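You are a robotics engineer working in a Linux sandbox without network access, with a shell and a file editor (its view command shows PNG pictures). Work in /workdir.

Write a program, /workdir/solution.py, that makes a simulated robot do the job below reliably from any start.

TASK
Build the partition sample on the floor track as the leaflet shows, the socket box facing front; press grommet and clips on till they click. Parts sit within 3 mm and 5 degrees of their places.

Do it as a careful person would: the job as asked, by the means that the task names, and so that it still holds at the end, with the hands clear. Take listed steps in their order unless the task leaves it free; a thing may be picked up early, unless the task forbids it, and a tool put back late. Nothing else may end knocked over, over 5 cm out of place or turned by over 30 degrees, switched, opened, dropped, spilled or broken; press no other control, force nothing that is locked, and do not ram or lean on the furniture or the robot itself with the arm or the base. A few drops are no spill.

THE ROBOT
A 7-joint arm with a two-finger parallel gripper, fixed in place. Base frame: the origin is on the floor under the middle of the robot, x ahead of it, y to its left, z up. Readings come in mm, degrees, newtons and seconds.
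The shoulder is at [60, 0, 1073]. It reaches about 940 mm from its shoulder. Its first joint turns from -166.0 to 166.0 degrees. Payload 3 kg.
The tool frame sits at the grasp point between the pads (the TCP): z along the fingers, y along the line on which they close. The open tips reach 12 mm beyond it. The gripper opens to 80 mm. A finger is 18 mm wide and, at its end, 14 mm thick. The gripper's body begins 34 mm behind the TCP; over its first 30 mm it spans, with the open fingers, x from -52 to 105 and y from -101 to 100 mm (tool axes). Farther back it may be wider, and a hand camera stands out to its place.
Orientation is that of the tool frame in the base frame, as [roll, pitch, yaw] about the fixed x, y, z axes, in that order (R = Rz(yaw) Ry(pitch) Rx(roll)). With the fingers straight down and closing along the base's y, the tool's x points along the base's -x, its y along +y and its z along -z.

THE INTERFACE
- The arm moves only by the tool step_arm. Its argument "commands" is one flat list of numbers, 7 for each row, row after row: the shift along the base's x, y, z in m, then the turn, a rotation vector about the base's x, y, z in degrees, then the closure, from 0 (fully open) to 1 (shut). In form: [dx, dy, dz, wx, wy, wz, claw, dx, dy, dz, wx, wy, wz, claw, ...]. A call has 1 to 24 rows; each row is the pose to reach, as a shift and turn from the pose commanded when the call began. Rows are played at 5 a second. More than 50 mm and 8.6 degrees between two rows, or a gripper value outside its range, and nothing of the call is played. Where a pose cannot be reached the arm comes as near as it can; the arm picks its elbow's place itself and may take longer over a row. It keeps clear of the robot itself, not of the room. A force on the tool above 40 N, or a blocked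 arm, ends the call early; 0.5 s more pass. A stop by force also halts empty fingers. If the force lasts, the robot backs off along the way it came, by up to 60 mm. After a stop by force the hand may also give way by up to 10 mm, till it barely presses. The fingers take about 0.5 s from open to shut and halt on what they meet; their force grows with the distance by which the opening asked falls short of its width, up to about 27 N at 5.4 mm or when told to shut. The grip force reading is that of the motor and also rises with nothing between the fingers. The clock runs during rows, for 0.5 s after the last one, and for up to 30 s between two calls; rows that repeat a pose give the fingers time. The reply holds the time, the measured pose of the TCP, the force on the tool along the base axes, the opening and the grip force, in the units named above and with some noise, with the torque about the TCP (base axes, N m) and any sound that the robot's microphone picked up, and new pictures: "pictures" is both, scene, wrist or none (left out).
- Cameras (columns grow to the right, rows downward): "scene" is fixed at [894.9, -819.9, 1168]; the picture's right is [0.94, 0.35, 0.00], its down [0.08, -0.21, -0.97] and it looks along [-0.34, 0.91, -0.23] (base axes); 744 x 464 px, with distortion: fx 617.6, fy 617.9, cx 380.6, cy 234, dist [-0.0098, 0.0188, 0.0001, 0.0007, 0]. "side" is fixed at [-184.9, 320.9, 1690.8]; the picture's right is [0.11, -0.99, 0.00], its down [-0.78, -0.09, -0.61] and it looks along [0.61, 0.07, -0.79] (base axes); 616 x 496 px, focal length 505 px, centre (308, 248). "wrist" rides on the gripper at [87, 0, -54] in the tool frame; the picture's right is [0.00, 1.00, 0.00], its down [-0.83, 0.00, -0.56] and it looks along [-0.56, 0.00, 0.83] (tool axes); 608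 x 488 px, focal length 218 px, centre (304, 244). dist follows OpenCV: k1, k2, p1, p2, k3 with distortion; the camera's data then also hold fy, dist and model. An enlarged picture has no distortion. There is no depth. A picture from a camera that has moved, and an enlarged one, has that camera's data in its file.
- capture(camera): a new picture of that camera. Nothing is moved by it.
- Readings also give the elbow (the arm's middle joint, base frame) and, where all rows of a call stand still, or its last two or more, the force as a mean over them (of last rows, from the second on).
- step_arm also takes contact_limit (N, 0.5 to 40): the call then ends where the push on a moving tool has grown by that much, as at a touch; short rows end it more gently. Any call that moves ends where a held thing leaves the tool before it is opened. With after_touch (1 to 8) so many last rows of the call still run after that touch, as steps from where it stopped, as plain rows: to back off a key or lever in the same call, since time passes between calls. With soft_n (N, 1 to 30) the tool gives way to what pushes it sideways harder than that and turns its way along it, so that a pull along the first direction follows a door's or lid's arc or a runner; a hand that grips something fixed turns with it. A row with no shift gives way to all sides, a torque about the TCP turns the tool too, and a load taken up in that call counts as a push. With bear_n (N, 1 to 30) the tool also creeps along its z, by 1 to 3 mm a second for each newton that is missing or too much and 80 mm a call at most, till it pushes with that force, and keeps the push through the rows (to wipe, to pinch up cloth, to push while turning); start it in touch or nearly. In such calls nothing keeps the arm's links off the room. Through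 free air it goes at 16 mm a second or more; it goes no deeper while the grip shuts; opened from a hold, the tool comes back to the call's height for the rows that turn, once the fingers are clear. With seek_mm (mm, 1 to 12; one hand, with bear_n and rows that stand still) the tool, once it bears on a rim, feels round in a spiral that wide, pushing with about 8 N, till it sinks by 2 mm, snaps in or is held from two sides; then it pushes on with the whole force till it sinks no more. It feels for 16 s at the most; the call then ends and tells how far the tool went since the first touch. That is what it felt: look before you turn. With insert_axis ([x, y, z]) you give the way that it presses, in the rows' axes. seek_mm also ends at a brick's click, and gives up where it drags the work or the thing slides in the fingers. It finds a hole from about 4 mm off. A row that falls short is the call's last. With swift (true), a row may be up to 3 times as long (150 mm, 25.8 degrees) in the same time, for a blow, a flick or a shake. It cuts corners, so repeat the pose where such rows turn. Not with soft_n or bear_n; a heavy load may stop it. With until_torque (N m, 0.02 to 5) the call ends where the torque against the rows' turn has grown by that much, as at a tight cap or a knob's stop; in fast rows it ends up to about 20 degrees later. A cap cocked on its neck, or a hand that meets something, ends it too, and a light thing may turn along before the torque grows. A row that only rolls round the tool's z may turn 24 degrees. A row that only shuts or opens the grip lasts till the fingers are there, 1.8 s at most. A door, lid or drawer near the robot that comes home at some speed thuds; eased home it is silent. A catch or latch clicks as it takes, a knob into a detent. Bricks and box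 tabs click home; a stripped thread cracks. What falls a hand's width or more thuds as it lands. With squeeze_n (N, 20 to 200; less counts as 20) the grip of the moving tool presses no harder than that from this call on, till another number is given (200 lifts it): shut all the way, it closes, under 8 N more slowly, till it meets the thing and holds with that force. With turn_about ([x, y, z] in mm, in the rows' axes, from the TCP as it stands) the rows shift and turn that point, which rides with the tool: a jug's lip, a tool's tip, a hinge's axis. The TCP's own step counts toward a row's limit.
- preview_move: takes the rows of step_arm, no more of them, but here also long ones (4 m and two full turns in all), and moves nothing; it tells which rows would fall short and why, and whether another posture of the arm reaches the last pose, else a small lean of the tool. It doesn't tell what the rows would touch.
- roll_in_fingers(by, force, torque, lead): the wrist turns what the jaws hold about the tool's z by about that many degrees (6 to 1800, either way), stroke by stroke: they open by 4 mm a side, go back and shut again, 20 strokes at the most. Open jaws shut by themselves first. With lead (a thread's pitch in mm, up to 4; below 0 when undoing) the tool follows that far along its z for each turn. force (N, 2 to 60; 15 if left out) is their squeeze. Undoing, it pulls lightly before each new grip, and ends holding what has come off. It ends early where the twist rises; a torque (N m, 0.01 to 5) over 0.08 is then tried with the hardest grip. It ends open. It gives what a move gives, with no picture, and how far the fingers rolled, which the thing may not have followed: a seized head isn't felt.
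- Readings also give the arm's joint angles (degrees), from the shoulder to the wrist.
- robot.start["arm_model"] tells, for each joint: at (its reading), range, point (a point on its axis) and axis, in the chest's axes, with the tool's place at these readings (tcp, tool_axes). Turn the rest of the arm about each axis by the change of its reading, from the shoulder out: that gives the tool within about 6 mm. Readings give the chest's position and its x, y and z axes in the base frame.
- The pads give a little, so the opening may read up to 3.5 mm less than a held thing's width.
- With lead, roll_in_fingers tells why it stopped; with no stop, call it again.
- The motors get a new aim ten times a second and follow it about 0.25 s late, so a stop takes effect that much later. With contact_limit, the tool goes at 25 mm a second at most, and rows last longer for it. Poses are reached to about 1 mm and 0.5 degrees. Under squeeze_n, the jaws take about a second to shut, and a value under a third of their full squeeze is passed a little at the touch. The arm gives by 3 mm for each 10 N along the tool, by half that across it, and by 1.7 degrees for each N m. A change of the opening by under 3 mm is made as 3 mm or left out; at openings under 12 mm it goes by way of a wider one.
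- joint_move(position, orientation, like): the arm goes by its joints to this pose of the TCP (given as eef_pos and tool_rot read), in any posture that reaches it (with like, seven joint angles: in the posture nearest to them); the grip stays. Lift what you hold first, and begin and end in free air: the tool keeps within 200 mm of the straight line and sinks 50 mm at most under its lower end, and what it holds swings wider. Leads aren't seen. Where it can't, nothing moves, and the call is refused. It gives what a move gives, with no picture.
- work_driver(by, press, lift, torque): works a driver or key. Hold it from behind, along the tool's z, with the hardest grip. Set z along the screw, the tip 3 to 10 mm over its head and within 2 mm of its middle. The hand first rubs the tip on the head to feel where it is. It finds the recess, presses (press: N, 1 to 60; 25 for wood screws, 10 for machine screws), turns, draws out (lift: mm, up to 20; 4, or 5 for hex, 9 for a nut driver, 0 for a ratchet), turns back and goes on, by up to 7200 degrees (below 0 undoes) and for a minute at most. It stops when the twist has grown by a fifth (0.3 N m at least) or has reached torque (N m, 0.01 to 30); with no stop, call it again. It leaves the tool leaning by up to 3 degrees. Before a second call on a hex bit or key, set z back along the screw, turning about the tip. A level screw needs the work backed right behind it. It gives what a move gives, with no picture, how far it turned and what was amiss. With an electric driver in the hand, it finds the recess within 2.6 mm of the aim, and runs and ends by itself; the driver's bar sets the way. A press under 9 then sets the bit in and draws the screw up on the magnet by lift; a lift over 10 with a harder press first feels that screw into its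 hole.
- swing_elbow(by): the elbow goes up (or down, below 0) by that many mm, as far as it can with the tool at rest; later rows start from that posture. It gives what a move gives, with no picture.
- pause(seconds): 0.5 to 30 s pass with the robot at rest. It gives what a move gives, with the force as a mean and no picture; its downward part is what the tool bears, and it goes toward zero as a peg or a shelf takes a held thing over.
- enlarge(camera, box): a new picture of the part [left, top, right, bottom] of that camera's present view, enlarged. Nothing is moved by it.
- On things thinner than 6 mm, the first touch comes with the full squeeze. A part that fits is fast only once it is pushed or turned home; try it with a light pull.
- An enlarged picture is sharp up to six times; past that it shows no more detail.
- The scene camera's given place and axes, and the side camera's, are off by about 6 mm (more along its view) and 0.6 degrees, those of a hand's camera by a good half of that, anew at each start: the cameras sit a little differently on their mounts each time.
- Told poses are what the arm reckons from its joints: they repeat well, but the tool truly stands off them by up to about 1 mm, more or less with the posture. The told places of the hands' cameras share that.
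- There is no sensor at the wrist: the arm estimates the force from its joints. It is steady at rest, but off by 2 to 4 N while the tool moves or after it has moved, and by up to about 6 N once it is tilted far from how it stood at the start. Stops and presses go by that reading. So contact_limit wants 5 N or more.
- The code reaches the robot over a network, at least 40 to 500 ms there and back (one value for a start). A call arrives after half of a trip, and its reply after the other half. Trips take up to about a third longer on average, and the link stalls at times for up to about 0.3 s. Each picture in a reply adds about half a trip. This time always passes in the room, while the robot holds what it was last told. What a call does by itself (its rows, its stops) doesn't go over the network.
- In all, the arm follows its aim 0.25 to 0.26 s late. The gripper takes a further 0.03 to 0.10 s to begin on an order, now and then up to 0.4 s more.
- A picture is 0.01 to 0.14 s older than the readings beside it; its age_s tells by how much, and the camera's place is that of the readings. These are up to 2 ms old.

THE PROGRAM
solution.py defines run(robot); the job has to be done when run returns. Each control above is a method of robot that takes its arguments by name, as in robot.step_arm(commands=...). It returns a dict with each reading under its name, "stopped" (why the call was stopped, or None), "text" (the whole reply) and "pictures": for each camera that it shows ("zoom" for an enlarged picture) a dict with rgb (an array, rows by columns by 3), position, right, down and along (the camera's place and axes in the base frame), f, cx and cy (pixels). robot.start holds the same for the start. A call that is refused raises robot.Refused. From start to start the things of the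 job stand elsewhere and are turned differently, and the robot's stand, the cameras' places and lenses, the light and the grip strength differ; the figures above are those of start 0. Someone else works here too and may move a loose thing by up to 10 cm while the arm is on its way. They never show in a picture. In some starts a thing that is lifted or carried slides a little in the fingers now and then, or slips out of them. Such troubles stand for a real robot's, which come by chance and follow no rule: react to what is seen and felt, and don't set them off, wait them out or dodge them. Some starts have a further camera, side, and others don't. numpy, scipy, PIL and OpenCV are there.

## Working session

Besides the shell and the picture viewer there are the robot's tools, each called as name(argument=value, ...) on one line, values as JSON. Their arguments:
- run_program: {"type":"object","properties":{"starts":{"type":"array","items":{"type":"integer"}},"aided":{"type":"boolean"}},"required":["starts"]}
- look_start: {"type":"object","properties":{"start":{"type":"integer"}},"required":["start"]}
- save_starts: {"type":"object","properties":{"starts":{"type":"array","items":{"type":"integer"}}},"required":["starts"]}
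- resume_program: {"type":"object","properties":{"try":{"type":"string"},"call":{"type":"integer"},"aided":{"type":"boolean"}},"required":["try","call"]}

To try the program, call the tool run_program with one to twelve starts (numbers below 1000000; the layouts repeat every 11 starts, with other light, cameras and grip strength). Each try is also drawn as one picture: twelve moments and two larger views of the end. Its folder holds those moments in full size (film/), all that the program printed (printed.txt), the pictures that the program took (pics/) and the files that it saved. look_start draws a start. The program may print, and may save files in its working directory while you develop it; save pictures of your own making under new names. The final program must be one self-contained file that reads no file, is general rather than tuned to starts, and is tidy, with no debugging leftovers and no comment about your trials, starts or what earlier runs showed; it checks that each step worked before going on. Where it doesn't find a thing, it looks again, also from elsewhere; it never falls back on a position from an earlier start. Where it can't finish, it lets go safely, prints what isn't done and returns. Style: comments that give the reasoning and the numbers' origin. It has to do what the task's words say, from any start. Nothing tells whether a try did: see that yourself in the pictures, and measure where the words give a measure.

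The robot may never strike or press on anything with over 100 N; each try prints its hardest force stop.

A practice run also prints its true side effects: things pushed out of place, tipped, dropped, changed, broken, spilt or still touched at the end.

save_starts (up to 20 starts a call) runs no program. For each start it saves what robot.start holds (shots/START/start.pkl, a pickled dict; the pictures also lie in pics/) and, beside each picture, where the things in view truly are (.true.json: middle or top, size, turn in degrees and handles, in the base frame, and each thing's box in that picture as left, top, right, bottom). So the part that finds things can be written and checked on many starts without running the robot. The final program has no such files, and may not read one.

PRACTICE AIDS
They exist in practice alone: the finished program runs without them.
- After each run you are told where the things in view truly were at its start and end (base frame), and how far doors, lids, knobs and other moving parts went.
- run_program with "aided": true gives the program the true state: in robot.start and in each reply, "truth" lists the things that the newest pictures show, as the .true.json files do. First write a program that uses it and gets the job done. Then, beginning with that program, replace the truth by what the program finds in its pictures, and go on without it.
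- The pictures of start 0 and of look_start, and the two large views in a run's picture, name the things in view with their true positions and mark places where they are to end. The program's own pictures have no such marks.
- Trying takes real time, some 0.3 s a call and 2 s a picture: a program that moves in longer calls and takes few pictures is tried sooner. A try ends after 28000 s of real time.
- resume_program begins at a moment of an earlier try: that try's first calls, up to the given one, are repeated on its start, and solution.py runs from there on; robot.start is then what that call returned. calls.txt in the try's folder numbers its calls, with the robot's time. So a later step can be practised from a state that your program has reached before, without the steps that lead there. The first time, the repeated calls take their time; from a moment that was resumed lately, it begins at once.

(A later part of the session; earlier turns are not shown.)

```bash
cd /workdir && cat src/f_arm.py src/g_moves.py
```

```text
# ---------------------------------------------------------------------------
# The arm: its geometry, and the calls that move it.
# ---------------------------------------------------------------------------


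def pointing_down(yaw, lean=0.0):
    """A tool whose camera looks toward yaw; lean above 0 lifts the camera and steepens its view."""
    return turn('z', yaw) @ np.diag([-1.0, 1, -1, 1]) @ turn('y', lean)


class Chain:
    """The joints as the robot describes them; all methods work on many postures at once."""

    def __init__(self, start):
        model = start['arm_model']
        chest = shift(*start['chest position'])
        chest[:3, :3] = np.array(start['chest axes']).T
        self.at = np.array(model['at'])
        self.points = apply(chest, model['point'])
        self.axes = unit(np.array(model['axis']) @ chest[:3, :3].T)
        self.tool = shift(*model['tcp'])
        self.tool[:3, :3] = Rotation.from_matrix(np.array(model['tool_axes']).T).as_matrix()
        self.tool = chest @ self.tool
        self.shoulder = self.points[0]
        # The robot picks its own elbow, so leave it room at every stop. The arm is fully
        # stretched with the fourth joint at 27 degrees.
        self.low, self.high = (np.array(model['range']) + (9, -9)).T
        self.low[3] = 36
        wrist = apply(inv(self.tool), self.points[4])
        self.wrist_aside, self.wrist_back = np.hypot(*wrist[:2]), -wrist[2]
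        self.span = np.linalg.norm(self.forward(self.low[None])[1][0, 4] - self.shoulder)

    def may_reach(self, poses):
        """A quick test that sorts out tool poses whose wrist lies beyond the stretched arm."""
        to = self.shoulder - poses[:, :3, 3] + self.wrist_back * poses[:, :3, 2]
        along = (to * poses[:, :3, 2]).sum(1)
        return np.hypot(np.linalg.norm(np.cross(to, poses[:, :3, 2]), axis=1) - self.wrist_aside, along) < self.span

    def forward(self, joints):
        """The tool's poses, and the joints' points and axes."""
        n = len(joints)
        pose = np.tile(np.eye(4), (n, 1, 1))
        points, axes = np.zeros((n, 7, 3)), np.zeros((n, 7, 3))
        for i, angle in enumerate(np.radians(joints - self.at).T):
            points[:, i] = pose[:, :3, :3] @ self.points[i] + pose[:, :3, 3]
            axes[:, i] = pose[:, :3, :3] @ self.axes[i]
            cross = np.cross(np.eye(3), self.axes[i])
            step = np.tile(np.eye(4), (n, 1, 1))
            step[:, :3, :3] += np.sin(angle)[:, None, None] * cross + (1 - np.cos(angle))[:, None, None] * (cross @ cross)
            step[:, :3, 3] = self.points[i] - step[:, :3, :3] @ self.points[i]
            pose = pose @ step
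        return pose @ self.tool, points, axes

    def solve(self, goals, near=None):
        """Postures with the elbow up for these tool poses, and which of them are reached."""
        goals = np.array(goals)
        if near is None:
            wrist = goals[:, :3, 3] - 200 * goals[:, :3, 2] - self.shoulder
            azimuth = heading(wrist.T)
            roll = (azimuth - heading(goals[:, :3, 1].T) + 90 + 225) % 360 - 225
            joints = np.tile([0.0, 15, 0, 105, 0, 60, 0], (len(goals), 1))
            joints[:, 0], joints[:, 6] = azimuth, roll
        else:
            joints = np.array(np.broadcast_to(near, (len(goals), 7)), float)
        for step in range(45):
            joints = np.clip(joints, self.low, self.high)
            poses, points, axes = self.forward(joints)
            # A radian of turn counts like 300 mm of way.
            error = np.c_[goals[:, :3, 3] - poses[:, :3, 3], 300 * Rotation.from_matrix(
                goals[:, :3, :3] @ poses[:, :3, :3].transpose(0, 2, 1)).as_rotvec()]
            slopes = np.concatenate([np.cross(axes, poses[:, None, :3, 3] - points), 300 * axes], 2)
            ease = np.zeros_like(joints)
            if step < 30:
                ease[:, 2] = -0.3 * joints[:, 2]
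                ease += 0.3 * (np.clip(joints, self.low + 15, self.high - 15) - joints)
            ease = np.radians(ease)
            rest = error - np.einsum('nj,njk->nk', ease, slopes)
            share = np.linalg.solve(slopes.transpose(0, 2, 1) @ slopes + 100 * np.eye(6), rest[..., None])
            change = np.degrees(ease + (slopes @ share)[..., 0])
            joints = joints + change / np.maximum(1, np.abs(change).max(1, keepdims=True) / 25)
        return np.clip(joints, self.low, self.high), np.linalg.norm(error, axis=1) < 1

    def strain(self, joints):
        """0 for an easy posture, about 1 for each joint at its stop."""
        room = np.minimum(joints - self.low, self.high - joints)
        return (np.clip(1 - room / 25, 0, 1) ** 2).sum(-1) + (joints[..., 2] / 60) ** 2 + (joints[..., 4] / 120) ** 2

    def forearm(self, joints):
        """Middles of balls of 58 mm that hold the forearm. It bows out to the side toward the wrist."""
        _, points, axes = self.forward(np.atleast_2d(joints))
        return np.stack([points[:, 4] + share * (points[:, 3] - points[:, 4]) + side * axes[:, 5]
                         for share in (0, 0.15, 0.3, 0.5, 0.75) for side in (-75, 0, 75)], 1)


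class Arm:
    """Moves are given from the measured pose, so a call that stopped short leaves no error behind."""

    def __init__(self, robot):
        self.robot = robot
        self.chain = Chain(robot.start)
        self.mount = Mount()
        self.opening = 80.0
        self.clicks = 0
        self.note(robot.start)
        self.lens = robot.start['pictures']['wrist']
        self.seat = inv(self.pose) @ camera_of(self.lens)

    def note(self, reply):
        self.pose = shift(*reply['eef_pos'])
        self.pose[:3, :3] = Rotation.from_euler('xyz', reply['tool_rot'], degrees=True).as_matrix()
        self.joints = np.array(reply['joint angles'])
        self.width, self.squeeze = reply['width'], reply['grasp_force']
        self.force, self.torque = np.array(reply['wrist_force']), np.array(reply['ft_torque'])
        self.stopped = reply['stopped']
        self.text = reply['text']
        self.clicks += any(word in str(reply.get('heard')) for word in ('snap', 'click'))
        trace('reply', {k: v for k, v in reply.items() if k not in KNOWN and v})  # DEV
        return reply

    def follow(self, poses, **options):
        """Plays these tool poses as rows; False if the robot stopped on the way."""
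        poses = list(poses)
        while poses:
            rows, start = [], self.pose
            for pose in poses[:24]:
                rows += list((pose[:3, 3] - start[:3, 3]) / 1000)
                rows += list(Rotation.from_matrix(pose[:3, :3] @ start[:3, :3].T).as_rotvec(degrees=True))
                rows.append(1 - self.opening / 80)
            poses = poses[24:]
            self.note(self.robot.step_arm(commands=[float(v) for v in rows], **options))
            if self.stopped or 'out of reach' in self.text:
                return False
        return True

    def line(self, goal, step=25.0, **options):
        """Goes straight to a pose, by step mm a row."""
        way, angle = apart(self.pose, goal)
        n = int(max(way / step, angle / min(6, step))) + 1
        return self.follow([between(self.pose, goal, (i + 1) / n) for i in range(n)], **options)

    def feel(self, goal, step=4.0, limit=8.0):
        """Goes straight to a pose unless it touches something. The force reading wanders by 4 N."""
        return self.line(goal, step, contact_limit=limit)

    def lift_elbow(self):
        """The robot lets its elbow sink sideways as the wrist turns, which costs reach."""
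        if abs(self.joints[2]) > 25:
            self.note(self.robot.swing_elbow(by=200))

    def settle(self, goal, within=0.2):
        """Takes out the last half millimetre that a move leaves."""
        for _ in range(3):
            way, angle = apart(self.pose, goal)
            if (way < within and angle < 0.15) or not self.line(goal):
                break

    def grip(self, opening):
        self.opening = float(np.clip(opening, 0, 80))
        self.follow([self.pose] * 3)

    def rest(self):
        """Lets the arm come to rest and returns the mean force on it."""
        self.note(self.robot.pause(seconds=0.5))
        return self.force

    def imagine(self, tool, width=None):
        """The view that the hand camera would have from a tool pose, without a picture."""
        camera = tool @ self.seat
        picture = dict(self.lens, position=camera[:3, 3], right=camera[:3, 0], down=camera[:3, 1], along=camera[:3, 2])
        return View(picture, self.mount, tool, self.width if width is None else width)

    def photo(self, points=None):
        """A picture by the hand camera, enlarged to these points or else whole."""
        rows, columns = self.lens['rgb'].shape[:2]
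        size = np.array([columns, rows])
        low, span = np.zeros(2), size
        if points is not None:
            pixels = np.clip(self.imagine(self.pose).project(points)[0], 0, size)
            # Enlarging is sharp up to six times; the margin covers the camera's seat.
            span = size * np.clip(((np.ptp(pixels, axis=0) + 14) / size).max(), 1 / 6, 1)
            low = np.clip((pixels.min(0) + pixels.max(0) - span) / 2, 0, size - span)
        reply = self.robot.enlarge(camera='wrist', box=[int(v) for v in np.r_[low, low + span]])
        view = View(reply['pictures']['zoom'], self.mount, self.pose, self.width)
        keep(view, reply)  # DEV
        return view


# ---------------------------------------------------------------------------
# Moving about the bench without touching anything.
# ---------------------------------------------------------------------------

BENCH = 740.0            # a workbench's usual height; it is measured with the floor track
SHELF = 8.0              # the rack and the holder carry their parts this high over the bench
# The robot's own column, and the mast on the back corner of its stand.
STAND = Thing(Shape([drum(105, (740, 1170), 60, 0), drum(30, (740, 1800), -165, 170)]), np.eye(4))


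class Trouble(Exception):
    """A step that didn't work out; the job looks again and goes on from what it sees."""


def straight(start, end, step):
    n = int(apart(start, end)[0] / step) + 1
    return [between(start, end, (i + 1) / n) for i in range(n)]


class Mover:
    """Knows what stands on the bench and takes the hand, and what it holds, round it."""

    def __init__(self, robot):
        self.arm = Arm(robot)
        self.chain = self.arm.chain
        self.bench = BENCH
        self.tallest = LEAFLET.shape.high[2] + 15        # how high a thing may stand of which nothing is known
        self.fixtures = []       # the floor track, the leaflet, the rack and the holder
        self.parts = []
        self.held = None

    def things(self, but=()):
        return [t for t in self.fixtures + self.parts if t is not self.held and t not in but]

    def moving(self, tool):
        """The hand and its load with the tool at this pose."""
        return hand_at(tool, self.arm.width) + ([Thing(self.held.shape, tool @ self.held.pose)] if self.held else [])

    def arm_room(self, joints, things):
        """The gap between the forearm and these things or the bench."""
        balls = self.chain.forearm(joints).reshape(-1, 3)
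        gaps = [t.shape.gap(apply(inv(t.pose), balls)).min() for t in things]
        return min(gaps + [balls[:, 2].min() - self.bench]) - 58

    def room(self, poses, joints, enough=25.0):
        """The smallest gap along a way. Loose things may have been moved since they were
        seen, so all that moves should also stay over the tallest of them."""
        things = self.things()
        least = min(enough, self.arm_room(joints, things))
        for pose in poses:
            moving = self.moving(pose)
            least = min(clearance(moving, things + [STAND], least), max(lowest(moving) - self.bench - self.tallest + 15, 8))
        return least

    def sweep(self, start, end, joints, end_joints):
        """Tool poses along which the joints turn evenly; that way the wrist unwinds as it must."""
        poses = self.chain.forward(np.linspace(joints, end_joints, 100))[0]
        # Rows of 32 mm or 7 degrees at most, shorter at both ends so that the load isn't jerked.
        steps = [max(way / 32, angle / 7, 1e-6) for way, angle in map(apart, poses[:-1], poses[1:])]
        done = np.r_[0, np.cumsum(steps)]
        n = int(done[-1]) + 3
        pace = np.minimum(1, np.minimum(np.arange(1, n + 1), np.arange(n, 0, -1)) / 3)
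        shares = np.interp(np.cumsum(pace) / pace.sum() * done[-1], done, np.linspace(0, 1, 100))
        joints = joints + np.outer(shares, end_joints - joints)
        # The model is a millimetre off; blend that out so that both ends are exact.
        first, last = inv(poses[0]) @ start, inv(poses[-1]) @ end
        poses = self.chain.forward(joints)[0]
        return [pose @ between(first, last, share) for pose, share in zip(poses, shares)], joints

    def raised(self, pose, height, near=None):
        """A pose over the given one at which all that moves is this high over the bench, and its
        posture. It is drawn toward the robot, or away from it, if the arm needs that."""
        inward = unit((self.chain.shoulder - pose[:3, 3]) * (1, 1, 0))
        rise = max(0, self.bench + height - lowest(self.moving(pose)))
        poses = [shift(*inward * way) @ shift(z=rise) @ pose for way in (0, 15, 30, 60, 120, 200, -40)]
        joints, reached = self.chain.solve(poses, near)
        for i in np.flatnonzero(reached):
            return poses[i], joints[i]
        return None

    def way(self, goal, joints, height):
        """Straight up to a height, across, and straight down: the room that it leaves and its three legs."""
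        arm = self.arm
        start = self.raised(arm.pose, height, arm.joints) if height else (arm.pose, arm.joints)
        end = self.raised(goal, height) if height else (goal, joints)
        if not start or not end:
            return -1, None
        up, down = straight(arm.pose, start[0], 20), straight(end[0], goal, 20)
        across, postures = self.sweep(start[0], end[0], start[1], end[1])
        things = self.things() + [STAND]
        if height and min(clearance(self.moving(pose), things, 2) for pose in up + down[:-1]) < 0:
            return -1, None
        return self.room(across, postures), (up, across, down)

    def travel(self, goal):
        """Takes the tool to a pose in free air by the lowest way that is clear. Where the
        robot can't follow that way, it goes on by another one."""
        arm = self.arm
        joints, reached = self.chain.solve([goal])
        heights = [0, 165, 215, 290, 370] if reached[0] else []
        for _ in range(3):
            best = -1, None, None
            for height in heights:
                room, legs = self.way(goal, joints[0], height)
                if room > best[0] + 2:
                    best = room, legs, height
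                if room >= 24:
                    break
            if best[0] < 3:
                break
            up, across, down = best[1]
            heights.remove(best[2])
            if arm.follow(up + across):
                arm.lift_elbow()
                if len(down) > 1 or apart(arm.pose, goal)[0] > 1.5:
                    arm.follow(down)
            trace('travel', len(up), len(across), len(down), 'room %.0f' % best[0], arm.joints)  # DEV
            if arm.stopped:
                raise Trouble('the arm was stopped on its way')
            if max(apart(arm.pose, goal)) < 4:
                return
        raise Trouble('there is no way to a pose')

    def rise(self, height):
        """Goes straight up till all that moves is this high over the bench, or as far as the arm can."""
        way = self.bench + height - lowest(self.moving(self.arm.pose))
        top = self.raised(self.arm.pose, height, self.arm.joints)
        if way > 1:
            self.arm.line(top[0] if top else shift(z=way) @ self.arm.pose, 12)

    def facing(self, target, yaw, lean, distance):
        """The tool pose that has target 14 degrees above the picture's middle, well clear of the fingers."""
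        pose = pointing_down(yaw, lean)
        return shift(*target - apply(pose @ self.arm.seat, distance * unit(np.array([0, -0.25, 1])))) @ pose

    def turn_to(self, target, yaw, lean, distance):
        """Brings the camera to face target, as near to this yaw and lean as is easy; False if it can't."""
        tries = np.array(list(itertools.product(range(-180, 180, 15), range(-30, 41, 10), (1, 1.3))))
        poses = [self.facing(target, yaw + turned, leant, distance * farther) for turned, leant, farther in tries]
        joints, reached = self.chain.solve(poses)
        cost = np.abs(tries[:, 0]) / 45 + np.abs(tries[:, 1] - lean) / 12 + 4 * tries[:, 2] + self.chain.strain(joints)
        good = (i for i in np.argsort(cost) if reached[i] and self.room([poses[i]], joints[i]) >= 24)
        for i in itertools.islice(good, 0, 12, 4):
            with contextlib.suppress(Trouble):
                self.travel(poses[i])
                self.arm.rest()
                return True
        return False
```

```bash
cd /workdir && cat src/h_grasp.py
```

```text
# ---------------------------------------------------------------------------
# Choosing a grasp that suits both where a part is and where it is to go.
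# ---------------------------------------------------------------------------

SPARE = 16.0             # the fingers come down this much wider than the part
LET_GO = 7.0             # and open by this much to let go of it
STAND_OFF = 14.0         # the last look at a part is taken with the fingertips this far from it
# The hand's underside for a part between the fingers: from x, to x, and its z, with 3 mm to spare.
UNDERSIDE = (-24, 24, -31), (-56, -22, -39), (71, 116, -45), (-49, 49, -105)

Grasps = collections.namedtuple('Grasps', 'pose width depth touch size cost')
Plan = collections.namedtuple('Plan', 'cost grasp width depth goal number')


def pinch_grasps(shape, pinch, axes):
    """Slides the pads over a pinch's faces, from every direction."""
    cell = max(0.75, np.sqrt(np.ptp(pinch.xs) * np.ptp(pinch.zs)) / 45)
    xs, zs = (np.linspace(*span, 2 * int(np.ptp(span) / cell) + 1)[1::2] for span in (pinch.xs, pinch.zs))
    face = block(xs, [0], zs)
    cell_area = np.ptp(pinch.xs) * np.ptp(pinch.zs) / len(face)
    for lean, flip in itertools.product(range(0, 360, 10 if pinch.round else 5), (0, 180)):
        tool = pointing_down(flip, lean)
        seen, body = apply(inv(tool), face), apply(inv(axes @ tool), shape.skeleton)
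        beside = body[(np.abs(body[:, 1]) > pinch.width / 2 + 1) & (np.abs(body[:, 1]) < pinch.width / 2 + 34)]
        low, high = seen[:, 0].min(), seen[:, 0].max()
        for x in np.linspace(low, high, 2 * (3 if pinch.round else 13) + 1)[1:-1]:
            strip = seen[np.abs(seen[:, 0] - x) < 9]
            deepest = min([beside[np.abs(beside[:, 0] - x) < 11.2, 2].min(initial=np.inf) - 14]
                          + [body[(body[:, 0] > x + a) & (body[:, 0] < x + b), 2].min(initial=np.inf) - z
                             for a, b, z in UNDERSIDE])
            for depth in (7, 9.5, 12, 16, 22):
                z = strip[:, 2].min() - cell / 2 + depth - 12
                under = strip[np.abs(strip[:, 2] - z - 3) < 9]
                if z > deepest or len(under) * cell_area < 45:
                    continue
                touch = under.mean(0)
                size = np.linalg.norm(under - touch, axis=1).mean()
                # Prefer much of the pad in touch, about its middle, and a reserve for sliding.
                cost = (pinch.cost + 120 / (len(under) * cell_area) + 8 / depth
                        + ((touch[0] - x) / 4) ** 2 + ((touch[2] - z - 3) / 7) ** 2)
                yield axes @ tool @ shift(x, 0, z), pinch.width, depth, apply(axes @ tool, touch), size, cost


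@functools.lru_cache(maxsize=None)
def grasps_of(kind):
    """All the ways to pinch a kind of part, in its own frame."""
    found = [grasp for pinch in kind.pinches for spin in (range(0, 180, 15) if pinch.round and kind is BOX else [0])
             for grasp in pinch_grasps(kind.shape, pinch, turn('z', spin) @ pinch.axes)]
    return Grasps(*map(np.array, zip(*found)))


def fouls(kind, grasp, width):
    """True if the open fingers would meet the part itself, say the bridge beside a clip's leg."""
    return any(clearance([Thing(fingers(round(width + wider)), grasp)], [Thing(kind.shape, np.eye(4))], 2) < 1.5
               for wider in (LET_GO, SPARE))


# A few points on the hand's underside, and on a fingertip whose pad lies at y = 0.
PROBES = np.vstack([PALM.skeleton, CAMERA.skeleton])
PROBES = PROBES[np.unique((PROBES / 22).round(), axis=0, return_index=True)[1]]
PROBES = PROBES[PROBES[:, 2] > -130]
TIP = block(both(9), (0, 14), [12])


class Relief:
    """The heights of things on a 3 mm grid: a rough test of very many poses of the hand at once."""

    def __init__(self, things, bench):
        corners = [apply(thing.pose, thing.shape.corners) for thing in things]
        self.low = np.vstack(corners).min(0)[:2] - 9
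        self.heights = np.zeros(self.cells(np.vstack(corners)).max(0) + 4)
        for thing, points in zip(things, corners):
            (left, near), (right, far) = self.cells(points).min(0), self.cells(points).max(0) + 1
            grid = block(self.low[0] + 3 * np.arange(left, right), self.low[1] + 3 * np.arange(near, far), [bench])
            back, sky = inv(thing.pose), 1e6
            share = thing.shape.cut(apply(back, (*thing.middle[:2], bench + sky)), apply(back, grid), 0.5)
            patch = self.heights[left:right, near:far]
            np.maximum(patch, (bench + sky * (1 - np.minimum(share, 2))).reshape(patch.shape), out=patch)

    def cells(self, points):
        return np.round((points[..., :2] - self.low) / 3).astype(int)

    def clear(self, tools, openings):
        tips = [(TIP + openings[:, None, None] * (0, 0.5, 0)) * (1, side, 1) for side in both(1)]
        points = np.concatenate(tips + [np.broadcast_to(PROBES, (len(tools),) + PROBES.shape)], axis=1)
        points = points @ tools[:, :3, :3].transpose(0, 2, 1) + tools[:, None, :3, 3]
        cells = np.clip(self.cells(points), 0, np.array(self.heights.shape) - 1)
        return (points[..., 2] > self.heights[cells[..., 0], cells[..., 1]]).all(1)


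class Planner(Surveyor):

    def __init__(self, robot):
        super().__init__(robot)
        self.shunned = []        # tool poses at which something went wrong; the next try is to differ

    def on_bench(self, kind, turned, x=0.0, y=0.0):
        return shift(x, y, self.bench) @ kind.resting(turned)

    def awkwardness(self, kind, grasps, pose):
        """For each grasp, how bad it is with the part at this pose; inf if the hand would meet the bench."""
        up = pose[2] @ grasps.pose                  # the tool's axes' heights, and its own
        tilt = np.degrees(np.arccos(np.clip(-up[:, 2], -1, 1)))
        body = (up[:, :3] @ np.vstack([PALM.corners, CAMERA.corners]).T).min(1)
        tips = 12 * up[:, 2] - 9 * np.abs(up[:, 0]) - (grasps.width / 2 + SPARE / 2 + 14) * np.abs(up[:, 1])
        spare = up[:, 3] - self.bench + np.minimum(body - 1.5, tips)
        lever = np.linalg.norm(np.cross(grasps.touch - kind.shape.middle, pose[2, :3]), axis=1)
        cost = (tilt / 25) ** 2 + 0.2 * kind.heft * lever / grasps.size + np.maximum(0, 4 - spare) / 4
        return np.where((tilt < 62) & (spare > 1.5), cost, np.inf)

    def rated(self, kind, grasps, poses, wider, relief):
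        """The awkwardness of every grasp at each of these poses; inf where it is plainly out of reach or blocked."""
        known, costs = {}, np.full((len(poses), len(grasps.pose)), np.inf)
        for row, pose in zip(costs, poses):
            key = pose[2].round(2).tobytes()
            if key not in known:
                known[key] = self.awkwardness(kind, grasps, pose)
            some = np.flatnonzero(known[key] < np.inf)
            some = some[self.chain.may_reach(pose @ grasps.pose[some])]
            some = some[relief.clear(pose @ grasps.pose[some], np.minimum(80, grasps.width[some] + wider))]
            row[some] = known[key][some]
        return costs

    def best_tool(self, tools, costs, width, depth, rise, things, margin=1.0):
        """Of these tool poses, the one that the hand can best come to, leave, and rise from
        by rise mm, with margin mm to spare: its cost and its number."""
        tried = np.flatnonzero(costs < np.inf)
        best = np.inf, None
        if not len(tried):
            return best
        joints, reached = self.chain.solve(np.vstack([tools[tried], shift(z=rise) @ tools[tried]]))
        joints = joints.reshape(2, -1, 7)
        costs = np.where(reached.reshape(2, -1).all(0), costs[tried] + 0.4 * self.chain.strain(joints).sum(0), np.inf)
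        for failed in self.shunned:
            costs += [8 * np.exp(-np.sum((np.array(apart(failed, tool)) / 20) ** 2)) for tool in tools[tried]]
        for n in np.argsort(costs):
            if costs[n] + 0.3 >= best[0]:
                break
            tool = tools[tried[n]]
            back = tool @ shift(z=-depth - STAND_OFF)
            ways = [tool, between(tool, back, 0.5)] + [shift(z=z) @ back for z in (0, 30, 60, 90)]
            least = min(10.0, self.arm_room(joints[:, n], things) - 10)
            for pose in ways + [shift(z=z) @ tool for z in range(20, int(rise), 20)]:
                least = clearance(hand_at(pose, width), things + [STAND], least) if least >= margin else least
            if least >= margin:
                best = min(best, (costs[n] + 3 / (least - margin + 1), tried[n]), key=lambda option: option[0])
        return best

    def plan(self, part, things, goals, entry=10.0):
        """The best grasp for bringing part, among things, to one of the goals from entry mm above it."""
        kind, grasps, relief = part.kind, grasps_of(part.kind), Relief(things, self.bench)
        starts, goals = part.pose @ np.array(kind.twins), np.array(goals)
        taking = self.rated(kind, grasps, starts, SPARE, relief)
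        some = taking.min(0) < np.inf
        grasps, taking = Grasps(*(field[some] for field in grasps)), taking[:, some]
        putting = 1.5 * self.rated(kind, grasps, goals, LET_GO, relief)
        bound = grasps.cost + taking.min(0) + putting.min(0) + 0.6
        best, tries = None, collections.Counter()
        for i in np.argsort(bound):
            if bound[i] >= (best.cost if best else np.inf) or sum(tries.values()) >= (40 if best else 250):
                break
            pose, width, depth = grasps.pose[i], grasps.width[i], grasps.depth[i]
            # Grasps from one direction and near each other mostly fare alike.
            family = tuple(np.r_[pose[:3, :3].ravel() * 20, pose[:3, 3] / 25].round())
            if tries[family] >= 3 or fouls(kind, pose, width):
                continue
            tries[family] += 1
            take, s = self.best_tool(starts @ pose, taking[:, i], min(80, width + SPARE), depth, 35, things)
            if s is not None:
                put, g = self.best_tool(goals @ pose, putting[:, i], width + LET_GO, depth, entry + 30, things)
                if grasps.cost[i] + take + put < (best.cost if best else np.inf):
                    twin = kind.twins[s]
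                    best = Plan(grasps.cost[i] + take + put, twin @ pose, width, depth, goals[g] @ inv(twin), g)
        return best

    def spots(self, part, things):
        """Free places on the bench, the roomiest and handiest first. The bench is known
        to lie under all that is inside the outline of what has stood on it."""
        outline = ConvexHull(self.trodden[:, :2]).equations
        low, high = self.trodden.min(0), self.trodden.max(0)
        grid = block(np.arange(low[0], high[0], 20), np.arange(low[1], high[1], 20), [self.bench + 10])
        inside = -(grid[:, :2] @ outline[:, :2].T + outline[:, 2]).max(1)
        room = np.min([t.shape.gap(apply(inv(t.pose), grid)) for t in things], axis=0)
        reach = np.linalg.norm((grid - self.chain.shoulder)[:, :2], axis=1)
        worth = np.minimum(room, 190) - 0.3 * np.abs(reach - 540) - np.maximum(0, part.shape.radius + 20 - inside)
        worth[(room < part.shape.radius + 12) | (inside < 0.6 * part.shape.radius)] = -np.inf
        found = []
        for i in np.argsort(-worth):
            if worth[i] > -np.inf and all(np.linalg.norm(grid[i, :2] - other) > 70 for other in found):
                found.append(grid[i, :2])
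        return found[:2]

    def stages(self, kind, goals):
        """The ways in which a part can lie on the bench: how many carries each is from the goals, the
        turn, and the turns from which it can be let go. A clip rocks onto its legs from a lean of
        25 degrees (its middle of mass is 24 mm over feet 22 mm long), so 12 are safe."""
        leans = [np.eye(4)] + [turn(axis, a) for axis in 'xy' for a in both(12) if kind in (CLIP, GROMMET)]
        left = [(rest, [lean @ rest for lean in leans]) for rest in kind.lies]
        grasps, found = grasps_of(kind), []
        useful = np.any([(goal @ grasps.pose)[:, 2, 2] < -np.cos(np.radians(35)) for goal in goals], axis=0)
        for carries in (1, 2, 3):
            next_to = [stage for stage in left
                       if (useful & (self.awkwardness(kind, grasps, self.on_bench(kind, stage[0])) < np.inf)).any()]
            left = [stage for stage in left if not any(stage is other for other in next_to)]
            for rest, releases in next_to:
                found.append((carries, rest, releases))
                for release in releases:
                    useful = useful | (self.awkwardness(kind, grasps, self.on_bench(kind, release)) < np.inf)
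        return found

    def detour(self, part, things, goals, entry, most):
        """The first carry of a way that sets part down, so many times at most, and takes it anew:
        its plan and where the part will lie."""
        kind = part.kind
        spots = self.spots(part, things)
        for carries, rest, releases in self.stages(kind, goals):
            places = [(spot, turn('z', yaw)) for spot in spots for yaw in range(0, 360, 30)]
            for _ in range(4 if places and carries <= most else 0):
                stops = [self.on_bench(kind, yaw @ release, *spot) for spot, yaw in places for release in releases]
                plan = self.plan(part, things, stops)
                if not plan:
                    break
                spot, yaw = places.pop(plan.number // len(releases))
                there = Part(kind, self.on_bench(kind, yaw @ rest, *spot) @ inv(stops[plan.number]) @ plan.goal)
                if (self.plan(there, things, goals, entry) if carries == 1
                        else self.detour(there, things, goals, entry, carries - 1)):
                    return plan, there.pose
        return None
```

```bash
cd /workdir && cat src/i_handle.py
```

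```text
# ---------------------------------------------------------------------------
# Taking a part, setting it down, putting it in and pressing it home.
# ---------------------------------------------------------------------------

# A part can slide between the pads, along the tool's x and z, and swing about the line between them.
SLIDES = block(np.arange(-9, 9.1, 1.5), np.arange(-6, 15.1, 1.5), np.arange(-21, 21.1, 1.5))
SLIDE_MOVES = np.array([shift(x, 0, z) @ turn('y', angle) for x, z, angle in SLIDES])
# Where to aim (mm) at each try to get a part in. The closest fits leave 0.6 mm a side.
DITHER = (0, 0), (0, 0), (0.9, 0), (-0.9, 0), (0, 0.9), (0, -0.9), (1.8, 0), (-1.8, 0)
# The task allows 3 mm and 5 degrees; the rest is left for errors of measuring.
NEAR_ENOUGH = 2.2, 3.5


class Handler(Planner):

    def __init__(self, robot):
        super().__init__(robot)
        self.hold = None         # the plan by which the held part was taken
        self.grip_width = 0.0
        self.origins = []        # where it can go back to
        self.slots = []          # the poses from which boards have been taken out of the rack
        self.aim = None          # the tool pose that the work at hand leads to
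        self.clicked = set()     # the names of the places whose parts have clicked home

    def in_room(self, part):
        return Thing(part.shape, self.arm.pose @ part.pose) if part.held else part

    def in_sample(self, part):
        return (np.abs(apply(inv(self.home), part.middle)[:2]) < BASE.shape.high[:2]).all()

    def goals(self, place):
        return self.home @ shift(z=place.loose) @ place.pose @ np.array(place.kind.twins)

    def still_photo(self, *things, margin=8.0):
        self.arm.rest()
        return self.arm.photo(outline(*map(self.in_room, things), margin=margin))

    def feel_height(self, views):
        """The pictures leave a doubt of 2 mm about how far the fingertips lie ahead of the camera.
        A light touch on a block of the floor track (20 mm high) settles it."""
        arm = self.arm
        tools = np.array([self.home @ shift(x, 0, 20 + 12) @ pointing_down(yaw) for x in both(55.5) for yaw in range(0, 360, 30)])
        number = self.best_tool(shift(z=5) @ tools, np.zeros(len(tools)), 0, 0, 25, self.things(), 4)[1]
        if number is None:
            return
        self.travel(shift(z=30) @ tools[number])
        touched = arm.feel(shift(z=6) @ tools[number]) and not arm.feel(shift(z=-8) @ tools[number], 1)
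        error = arm.pose[2, 3] - tools[number, 2, 3]
        trace('felt', touched, error, self.home[2, 3] + error, arm.force)  # DEV
        arm.line(shift(z=30) @ tools[number], 10)
        if touched and abs(error) < 4:
            calibrate(self.base, views, self.things(), arm.mount, self.home[2, 3] + error)
            self.home, self.bench = self.base.pose, self.floor()[2, 3]
            for thing in self.things([self.base]):
                thing.pose = shift(z=error) @ thing.pose

    def confirm(self, part, view):
        """Measures a part anew where it stood; one that isn't there any more is lost."""
        others = self.things()
        was = part.pose  # DEV
        fit([(part, level_axes(part), (2, 2, 0.5, 0.7, 0.7, 2))], [view], others)
        trace('confirm', part.kind.name, six(inv(was) @ part.pose), agreement(part, [view], others), '%.2f' % worth(part, [view], others), view.number)  # DEV
        seen = agreement(part, [view], others, 0.7)
        if seen.count > 25 and seen.share < DOUBTFUL:
            self.lose(part)
            raise Trouble('the %s is not where it was' % part.kind.name)

    def take(self, part, plan):
        """Looks from above, looks again from close by, and only then closes in and grips."""
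        arm, name = self.arm, part.kind.name

        def tool(back=0.0):
            return part.pose @ plan.grasp @ shift(z=-back)

        back, self.aim = plan.depth + STAND_OFF, tool()
        over = self.raised(shift(z=40) @ tool(back), self.tallest + 20)
        if not over:
            raise Trouble('the %s is out of reach' % name)
        arm.grip(plan.width + SPARE)
        self.travel(over[0])
        view = self.still_photo(part, margin=90)
        if not self.review([view]):
            raise Trouble('something near the %s has been moved' % name)
        self.confirm(part, view)
        if not arm.feel(tool(back), 5):
            raise Trouble('the hand met something on its way to the %s' % name)
        self.confirm(part, self.still_photo(part))
        if not (arm.feel(tool(back), 5) and arm.feel(tool(), 3)):
            arm.line(tool(back), 10)
            raise Trouble('the fingers met something at the %s' % name)
        arm.settle(tool())
        # The squeeze is at its full 27 N when the opening asked is 5.4 mm short.
        arm.grip(plan.width - 6 if plan.width > 20 else 0)
        trace('grip', name, plan.width, arm.width, arm.squeeze, arm.force, 'off', six(inv(tool()) @ arm.pose))  # DEV
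        if not max(1, plan.width - 4.5) < arm.width < plan.width + 2:
            arm.grip(plan.width + SPARE)
            arm.line(tool(back), 10)
            raise Trouble('the fingers did not close on the %s as they should' % name)
        self.origins = [] if self.in_sample(part) else [part.pose @ twin for twin in part.kind.twins]
        self.slots += self.origins if part.kind in BOARDS else []
        self.forget(part)
        self.held, self.hold, self.grip_width = part, plan, arm.width
        # The pads centre the part between them; in their plane it stays where it was.
        miss = untwist(inv(tool()) @ arm.pose) * (1, 0, 1, 0, 1, 0)
        part.pose, part.held = inv(plan.grasp @ twist(miss)), True
        if not arm.line(shift(z=35) @ arm.pose, 6):
            raise Trouble('the %s did not come away' % name)
        self.check_hold(self.still_photo(part))

    def holding(self):
        """Empty fingers close on to the opening asked."""
        return self.arm.width > self.grip_width - 1.5

    def check_hold(self, view):
        """Measures how the part sits between the fingers, in which it may have slid."""
        part = self.held
        if not self.holding():
            raise Trouble('the %s slipped out of the fingers' % part.kind.name)
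        was = part.pose  # DEV
        others, pads = self.things(), inv(part.pose) @ shift(z=12 - min(self.hold.depth, 18) / 2)
        near, far = Thing(part.shape, part.pose, True), Thing(part.shape, part.pose, True)
        fit([(part, pads, (1.5, 0.5, 1.5, 0.7, 2, 1))], [view], others, (1.0, 0.5, 0.25))
        search(far, pads, SLIDE_MOVES, [view], others)
        seen = agreement(part, [view], others)
        best = seen.share + 0.8 / np.sqrt(seen.count + 1)        # a slide has to do better than chance could
        trace('hold', part.kind.name, six(part.pose @ inv(was)), '%.2f %d' % seen[:2], view.number, self.arm.width)  # DEV
        for slid in (near, far):
            fit([(slid, pads, (3, 1, 3, 2, 3, 2))], [view], others)
            share = agreement(slid, [view], others).share
            if share > best:
                best, part.pose = share, slid.pose
                trace('  SLID', six(part.pose @ inv(was)), '%.2f' % share)  # DEV

    def let_go(self, lies):
        """Opens the fingers, draws them back and rises; the part is expected at lies."""
        arm, part = self.arm, self.held
        self.held, part.held, part.pose = None, False, lies
        arm.grip(max(self.hold.width + LET_GO, 14))      # under 12 mm the fingers overshoot
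        arm.line(arm.pose @ shift(z=-self.hold.depth - STAND_OFF), 5)
        arm.line(shift(z=30) @ arm.pose, 15)

    def set_down(self, goal, lies):
        """Puts the held part on the bench at goal, from which it settles to lies."""
        arm, part = self.arm, self.held

        def tool(height):
            """If making up for a slide would take the hand into the bench, the part is set down askew."""
            for share in np.linspace(0, 1, 6):
                pose = goal @ between(inv(part.pose), self.hold.grasp, share)
                pose = shift(z=lowest([Thing(part.shape, goal)]) - lowest([Thing(part.shape, pose @ part.pose)])) @ pose
                if lowest(hand_at(pose, self.hold.width + LET_GO)) > self.bench + 1:
                    break
            return shift(z=height) @ pose

        self.aim = tool(0)
        self.travel(tool(35))
        self.check_hold(self.still_photo(part))
        if not (arm.feel(tool(35)) and arm.feel(tool(6))):
            raise Trouble('the %s met something as it was set down' % part.kind.name)
        arm.feel(tool(-0.3), 1.5)
        trace('set down', six(inv(goal) @ arm.pose @ part.pose), arm.stopped, arm.force)  # DEV
        self.still_photo(part)  # DEV
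        self.let_go(lies)
        view = self.still_photo(part, margin=30)
        seat(part, [view], self.things(), 8)
        trace('lies', six(inv(lies) @ part.pose))  # DEV
        self.confirm(part, view)

    def best_goal(self, goals, entry, costs=0.0):
        """The number of the goal that suits the held part best as it really sits in the fingers, if any does.
        The hand's shape is rounded outward, so a millimetre of overlap is allowed."""
        part, hold = self.held, self.hold
        grasp = Grasps(*(np.array([field]) for field in (inv(part.pose), hold.width, hold.depth, part.shape.middle, 1, 0)))
        costs = costs + np.concatenate([self.awkwardness(part.kind, grasp, goal) for goal in goals])
        return self.best_tool(goals @ inv(part.pose), costs, hold.width + LET_GO, hold.depth, entry + 30, self.things(), -1)[1]

    def park(self):
        """Puts the held part back where it was taken from, or else on a free spot. A board needs its rack."""
        kind, goals = self.held.kind, list(self.origins)
        for spot in self.spots(self.held, self.things()) if kind not in BOARDS else ():
            goals += [self.on_bench(kind, turn('z', yaw) @ rest, *spot) for rest in kind.lies for yaw in range(0, 360, 30)]
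        number = self.best_goal(np.array(goals), 10, np.arange(len(goals)) >= len(self.origins)) if goals else None
        if number is None:
            raise Trouble('there is nowhere to put the %s down' % kind.name)
        self.hold = self.hold._replace(grasp=inv(self.held.pose))
        self.set_down(goals[number], goals[number])

    def refit(self, views, names):
        """The arm's reckoning is off by up to 1 mm, differently in each posture. So the sample,
        and these parts of it, are measured anew from the posture in which the work is done."""
        own = {name: inv(self.base.pose) @ part.pose for name, part in self.built.items()}
        self.base.pose = self.home
        others = self.things() + ([self.held] if self.held else [])
        fit([(self.base, np.eye(4), (0.6, 0.6, 0.4, 0.04, 0.04, 0.1))], views, others, (1.0, 0.5, 0.25))
        trace('base', six(inv(self.home) @ self.base.pose), agreement(self.base, views, others), [v.number for v in views])  # DEV
        for name, part in self.built.items():
            part.pose = self.base.pose @ own[name]
        for name in names:
            fit([(self.built[name], np.eye(4), (1, 1, 0.7, 0.7, 0.7, 1))], views, others, (1.5, 1.0, 0.5, 0.25))
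            trace('  ', name, six(inv(self.base.pose @ PLACE[name].pose) @ self.built[name].pose), agreement(self.built[name], views, others))  # DEV

    def guidance(self, place):
        """How far the parts that guide this one stand off their places where it meets them (x, y)."""
        mouth = place.pose[:3, 3] + (0, 0, place.entry)
        offsets = []
        for name in place.guides:
            guide, home = self.built[name], PLACE[name].pose
            point = np.clip(apply(inv(home), mouth), guide.shape.low, guide.shape.high)
            offsets.append(apply(inv(self.base.pose) @ guide.pose, point) - apply(home, point))
        return np.mean(offsets, axis=0)[:2] * place.along if offsets else np.zeros(2)

    def put(self, place):
        """Lowers the held part into its place by sight, ready to stop at a touch, and lets go."""
        arm, part = self.arm, self.held
        number = self.best_goal(self.goals(place), place.entry)
        if number is None:
            raise Trouble('the %s has slid too far in the fingers' % part.kind.name)
        # Name the part's axes anew, so that the chosen twin is the place's own pose.
        twin = part.kind.twins[number]
        part.pose, self.aim = part.pose @ inv(twin), self.goals(place)[number] @ inv(part.pose)
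        target = Thing(part.shape, self.home @ place.pose)

        def tool(height, aside=(0, 0)):
            return self.base.pose @ shift(*aside, height) @ place.pose @ inv(part.pose)

        # The part hides much of its place, so look from beside it first, on the robot's side.
        side = np.sign(apply(inv(self.home), self.chain.shoulder)[1]) * (120 if part.shape.radius > 100 else 60)
        beside = []
        if self.chain.solve([tool(place.entry + 30, (0, side))])[1][0]:
            self.travel(tool(place.entry + 30, (0, side)))
            beside = [self.still_photo(self.base, target, *(self.built[name] for name in place.guides))]
            self.refit(beside, place.guides)
        self.travel(tool(place.entry + 30))
        clicks = arm.clicks
        for dither in DITHER:
            arm.line(tool(place.entry + 12), 8)
            view = self.still_photo(part, target, margin=20)
            self.check_hold(view)
            self.refit(beside + [view], place.guides)
            if self.lower(place, tool, self.guidance(place) + dither):
                break
        else:
            raise Trouble('the %s does not go in' % place.name)
        self.let_go(arm.pose @ part.pose if place.clicks else self.base.pose @ place.pose)
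        self.built[place.name] = part
        if arm.clicks > clicks:
            self.clicked.add(place.name)
        self.measure(place.name)

    def lower(self, place, tool, aim):
        """One try to get the held part in, slowest at the mouth; True if it is deep enough to be let go."""
        arm, part = self.arm, self.held
        # A board comes down 3 mm clear of the frame, and meets its rail and end stops (22 mm high) last.
        outward = np.array([0, np.sign(place.pose[1, 3])])
        mouth = 24 if part.kind in BOARDS else place.entry
        above = np.r_[np.arange(place.entry + 8, mouth + 5, -4.5), mouth + 4]
        below = np.r_[np.arange(mouth + 2.5, mouth - 4, -1.5), np.arange(mouth - 4, 0, -4.5)]
        below = np.r_[below[below > place.loose + 4], place.loose + np.array([4, 2.5, 1, -0.3, -1.2])]
        above, below = ([tool(height, aim + outward * np.interp(height, (34, 50), (0.3, 3))) for height in heights]
                        for heights in (above, below))
        if arm.follow(above, contact_limit=8):
            arm.settle(above[-1])
            arm.follow(below, contact_limit=8)
        trace('down', place.name, 'aim', aim, 'height %.1f' % ((inv(self.base.pose) @ arm.pose @ part.pose)[2, 3] - place.pose[2, 3]), arm.stopped, arm.force, arm.torque, arm.width, arm.clicks)  # DEV
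        # A long part that catches at one end swings in the fingers before the arm feels anything.
        self.check_hold(self.still_photo(part))
        corners = part.shape.corners
        heights = (apply(inv(self.base.pose) @ arm.pose @ part.pose, corners) - apply(place.pose, corners))[:, 2]
        trace('heights', heights.min(), heights.mean(), heights.max())  # DEV
        return heights.mean() < place.loose + 3 and heights.max() < place.loose + 4.5

    def press(self, name, step, most):
        """Presses on a part's top with both fingertips, side by side across the sample. Each step (mm)
        adds about 2.5 N for each mm; it ends at a click, at most newtons, or at the robot's own stop."""
        arm, part = self.arm, self.built[name]
        top = apply(part.pose, (0, 0, part.shape.high[2]))
        opening = max(0, np.ptp(part.shape.corners[:, 1]) - 20)
        tools = np.array([shift(*top) @ shift(z=12) @ pointing_down(heading(self.home[:3, 0]) + yaw) for yaw in (0, 180)])
        number = self.best_tool(shift(z=3) @ tools, np.zeros(2), opening, 0, 25, self.things([part]))[1]
        if number is None:
            raise Trouble('there is no room to press the %s' % name)
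        arm.grip(opening)
        self.travel(shift(z=25) @ tools[number])
        arm.settle(shift(z=3) @ tools[number])
        clicks, idle = arm.clicks, arm.rest()[2]
        for _ in range(int(40 / step)):
            moved = arm.follow([shift(z=-step) @ arm.pose])
            trace('press', name, 'over home %.2f' % (arm.pose[2, 3] - 12 - apply(self.base.pose @ PLACE[name].pose, (0, 0, part.shape.high[2]))[2]), arm.force, arm.stopped, arm.clicks)  # DEV
            if not moved or arm.clicks > clicks or arm.force[2] - idle > most:
                break
        if arm.clicks > clicks:
            self.clicked.add(name)
        part.pose = self.base.pose @ PLACE[name].pose
        arm.line(shift(z=55) @ tools[number], 10)
        self.measure(name)

    def measure(self, name):
        """Sees how a part sits from where the hand has risen, and in case of doubt from two more sides.
        A board is seen edge-on from there, which always leaves doubt."""
        part = self.built[name]
        start, views = part.pose, [self.still_photo(part, margin=40)]
        self.refit(views, [name])
        seen = agreement(part, views, self.things(), 0.7)
        if self.sits(name) and seen.share > SURE and part.kind not in BOARDS:
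            return
        views += self.look(part.middle, outline(part, margin=40), [(60, -15, 280), (-60, -15, 280)])
        self.refit(views, [])
        part.pose = start
        if not locate(part, views, self.things()):
            self.lose(part)
            raise Trouble('the %s did not stay in its place' % name)
        trace('MEASURED', name, *self.offset(name), agreement(part, views, self.things()), [v.number for v in views])  # DEV

    def offset(self, name):
        """How far a part of the sample is from its place: its middle's shift, and its turn."""
        part, home = self.built[name], self.base.pose @ PLACE[name].pose
        return apply(inv(home), part.middle) - part.shape.middle, apart(home, part.pose)[1]

    def sits(self, name):
        way, angle = self.offset(name)
        return np.linalg.norm(way) < NEAR_ENOUGH[0] and angle < NEAR_ENOUGH[1]
```

```bash
cd /workdir && cat src/j_job.py src/z_dev.py
```

```text
# ---------------------------------------------------------------------------
# The job.
# ---------------------------------------------------------------------------

PATIENCE = 10            # troubles at one step of the leaflet before giving up


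class Builder(Handler):

    def done(self, place):
        return place.name in self.built and (not place.clicks or place.name in self.clicked)

    def carry(self, part, plan, lies):
        trace('detour', part.kind.name, 'cost %.1f' % plan.cost, plan.width, plan.depth, plan.grasp[:3, 3])  # DEV
        self.take(part, plan)
        self.set_down(plan.goal, lies)

    def move_aside(self, part):
        """Sets a part that is in the way on a free spot; False if it can't be taken."""
        things = self.things([part])
        goals = [self.on_bench(part.kind, turn('z', yaw) @ rest, *spot) for spot in self.spots(part, self.things())
                 for rest in part.kind.rests for yaw in range(0, 360, 45)]
        plan = self.plan(part, things, goals) if goals and part.kind not in BOARDS else None
        if plan:
            self.carry(part, plan, plan.goal)
        return bool(plan)

    def bring_nearer(self, board, cost):
        """A board that can only be reached at one end would swing in the fingers. It is
        moved to the rack's other slot if that is clearly easier; False if it isn't."""
        slots = [slot for slot in self.slots if has_room(Part(board.kind, slot), self.loose())]
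        plan = self.plan(board, self.things([board]), slots, RACK.high[2]) if slots else None
        if plan and plan.cost < cost - 4:
            self.carry(board, plan, plan.goal)
            return True
        return False

    def fetch(self, place):
        """Takes a part for this place. One that lies the wrong way is first set down so
        that it can be taken well; if that won't do, a neighbour has to make room."""
        goals = self.goals(place)
        for part in self.loose():
            if self.in_sample(part) and part.kind is not place.kind:
                self.move_aside(part)
        for most in (3, 2, 1, 0):
            parts = [part for part in self.loose() if part.kind is place.kind]
            parts = [part for part in parts if self.in_sample(part)] or parts
            plans = [(self.plan(part, self.things([part]), goals, place.entry), part) for part in parts]
            plans = [pair for pair in plans if pair[0]]
            if plans:
                plan, part = min(plans, key=lambda pair: pair[0].cost)
                if most and part.kind in BOARDS and self.bring_nearer(part, plan.cost):
                    continue
                trace('plan', place.name, 'cost %.1f' % plan.cost, plan.width, plan.depth, plan.grasp[:3, 3])  # DEV
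                return self.take(part, plan)
            detours = ((part, self.detour(part, self.things([part]), goals, place.entry, carries))
                       for carries in range(1, most + 1) for part in parts)
            part, detour = next((pair for pair in detours if pair[1]), (None, None))
            if not detour:
                break
            self.carry(part, *detour)
        gaps = [(clearance([part], parts, 130), part) for part in self.loose() if part not in parts]
        any(self.move_aside(part) for gap, part in sorted(gaps, key=lambda pair: pair[0]) if gap < 130)
        raise Trouble('there was no way to take the %s' % place.kind.name)

    def mend(self, place):
        """A part that sits too high is pressed down lightly; one that is still off is put in anew,
        twice at the most and if it can be taken at all."""
        name = place.name
        if not self.sits(name) and self.offset(name)[0][2] > 1.5:
            self.press(name, 1.5, 8)
        for _ in range(2):
            part = self.built[name]
            plan = not self.sits(name) and self.plan(part, self.things([part]), self.goals(place), place.entry)
            if plan:
                self.take(part, plan)
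                self.put(place)

    def work(self, place):
        """One step of the leaflet."""
        trace('=====', place.name)  # DEV
        name = place.name
        if name not in self.built:
            self.clicked.discard(name)
            self.fetch(place)
            self.put(place)
        if not place.clicks:
            self.mend(place)
        # The robot stops a push at 40 N. Only a brisker one carries on to the 45 N that a fit may take.
        for step in (2, 7):
            if not self.done(place):
                self.press(name, step, 45)
        trace('offset', name, *self.offset(name))  # DEV
        if not self.done(place):
            self.forget(self.built[name])        # so that it is put on anew
            raise Trouble('it did not click')

    def recover(self):
        """Gets the hand clear and empty, and finds what has gone missing."""
        if self.held and not self.holding():
            self.lose(self.held)
        self.rise(self.tallest + 20)
        if self.held:
            self.check_hold(self.still_photo(self.held))
            self.park()
        self.find_lost()

    def build(self):
        views = self.survey()
        with contextlib.suppress(Trouble):
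            self.feel_height(views)
        troubles, upset = collections.Counter(), bool(self.lost)
        while not all(map(self.done, PLACES)):
            place = next(place for place in PLACES if not self.done(place))
            try:
                if upset:
                    self.recover()
                upset = False
                self.work(place)
            except Trouble as trouble:
                print('%s: %s' % (place.name, trouble))
                trace('TROUBLE', trouble, self.arm.stopped)  # DEV
                troubles[place.name] += 1
                if troubles[place.name] == PATIENCE:
                    return
                if self.aim is not None and not self.lost:
                    self.shunned.append(self.aim)
                upset, self.aim = True, None

    def withdraw(self):
        """Leaves the hand empty and clear of everything."""
        arm = self.arm
        if self.held and self.holding():
            with contextlib.suppress(Trouble):
                self.park()
        if self.held:
            arm.feel(shift(z=self.bench - lowest(self.moving(arm.pose))) @ arm.pose, limit=6)
            self.let_go(arm.pose @ self.held.pose)
        self.rise(280)


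def run(robot):
    builder = Builder(robot)
    try:
        builder.build()
    except (Trouble, robot.Refused) as trouble:
        print('stopped: %s' % trouble)
    with contextlib.suppress(robot.Refused):
        builder.withdraw()
    for place in PLACES:
        if not builder.done(place):
            print('not done: %s' % place.name)
        elif not builder.sits(place.name):
            print('may be off its place: %s' % place.name)
    trace('cpu', time.process_time())  # DEV


import pickle, time  # DEV
KNOWN = {'text', 'time_s', 'eef_pos', 'tool_rot', 'wrist_force', 'ft_torque', 'width', 'grasp_force', 'joint angles', 'elbow', 'chest position', 'chest axes', 'pictures', 'truth', 'arm_model', 'mean force', "joints allow a turn about the tool's z of"}  # DEV
KEPT = []; TRACE = 'trace.txt'  # DEV
np.set_printoptions(precision=2, suppress=True, linewidth=170)  # DEV
def trace(*a):  # DEV
    if a[0] != 'reply' or a[1]: print(*a, file=open(TRACE, 'a'))  # DEV
def keep(view, reply):  # DEV
    KEPT.append(1); view.number = len(KEPT)  # DEV
    pic = dict(reply['pictures']['zoom']); pic['rgb'] = cv2.imencode('.png', pic['rgb'])[1]  # DEV
    with open('views.pkl', 'ab') as f: pickle.dump((pic, view.tool, view.width, view.mount.six.copy() if view.mount else None, reply.get('truth')), f)  # DEV
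def truth_parts(truth):  # DEV
    K = {'steel': STUD, 'wool': WOOL, 'blue': BOX, 'head': HEAD, 'white': CONDUIT, 'green': GREEN, 'pink': PINK, 'black': GROMMET, 'orange': CLIP}  # DEV
    out = []  # DEV
    for t in truth:  # DEV
        if t['name'].split()[0] not in K: continue  # DEV
        k = K[t['name'].split()[0]]; P = shift(*t['centre'][:2], t['foot_top_z'][0] - 0.5) @ turn('z', t['yaw'])  # DEV
        if k is CLIP and t['tilt'] > 45: P = P @ shift(z=11) @ turn('y', 90) @ shift(0, 0, -15.5)  # DEV
        out.append(Part(k, P))  # DEV
    return out  # DEV
def six(T): return untwist(T) * [1, 1, 1, 57.3, 57.3, 57.3]  # DEV
```

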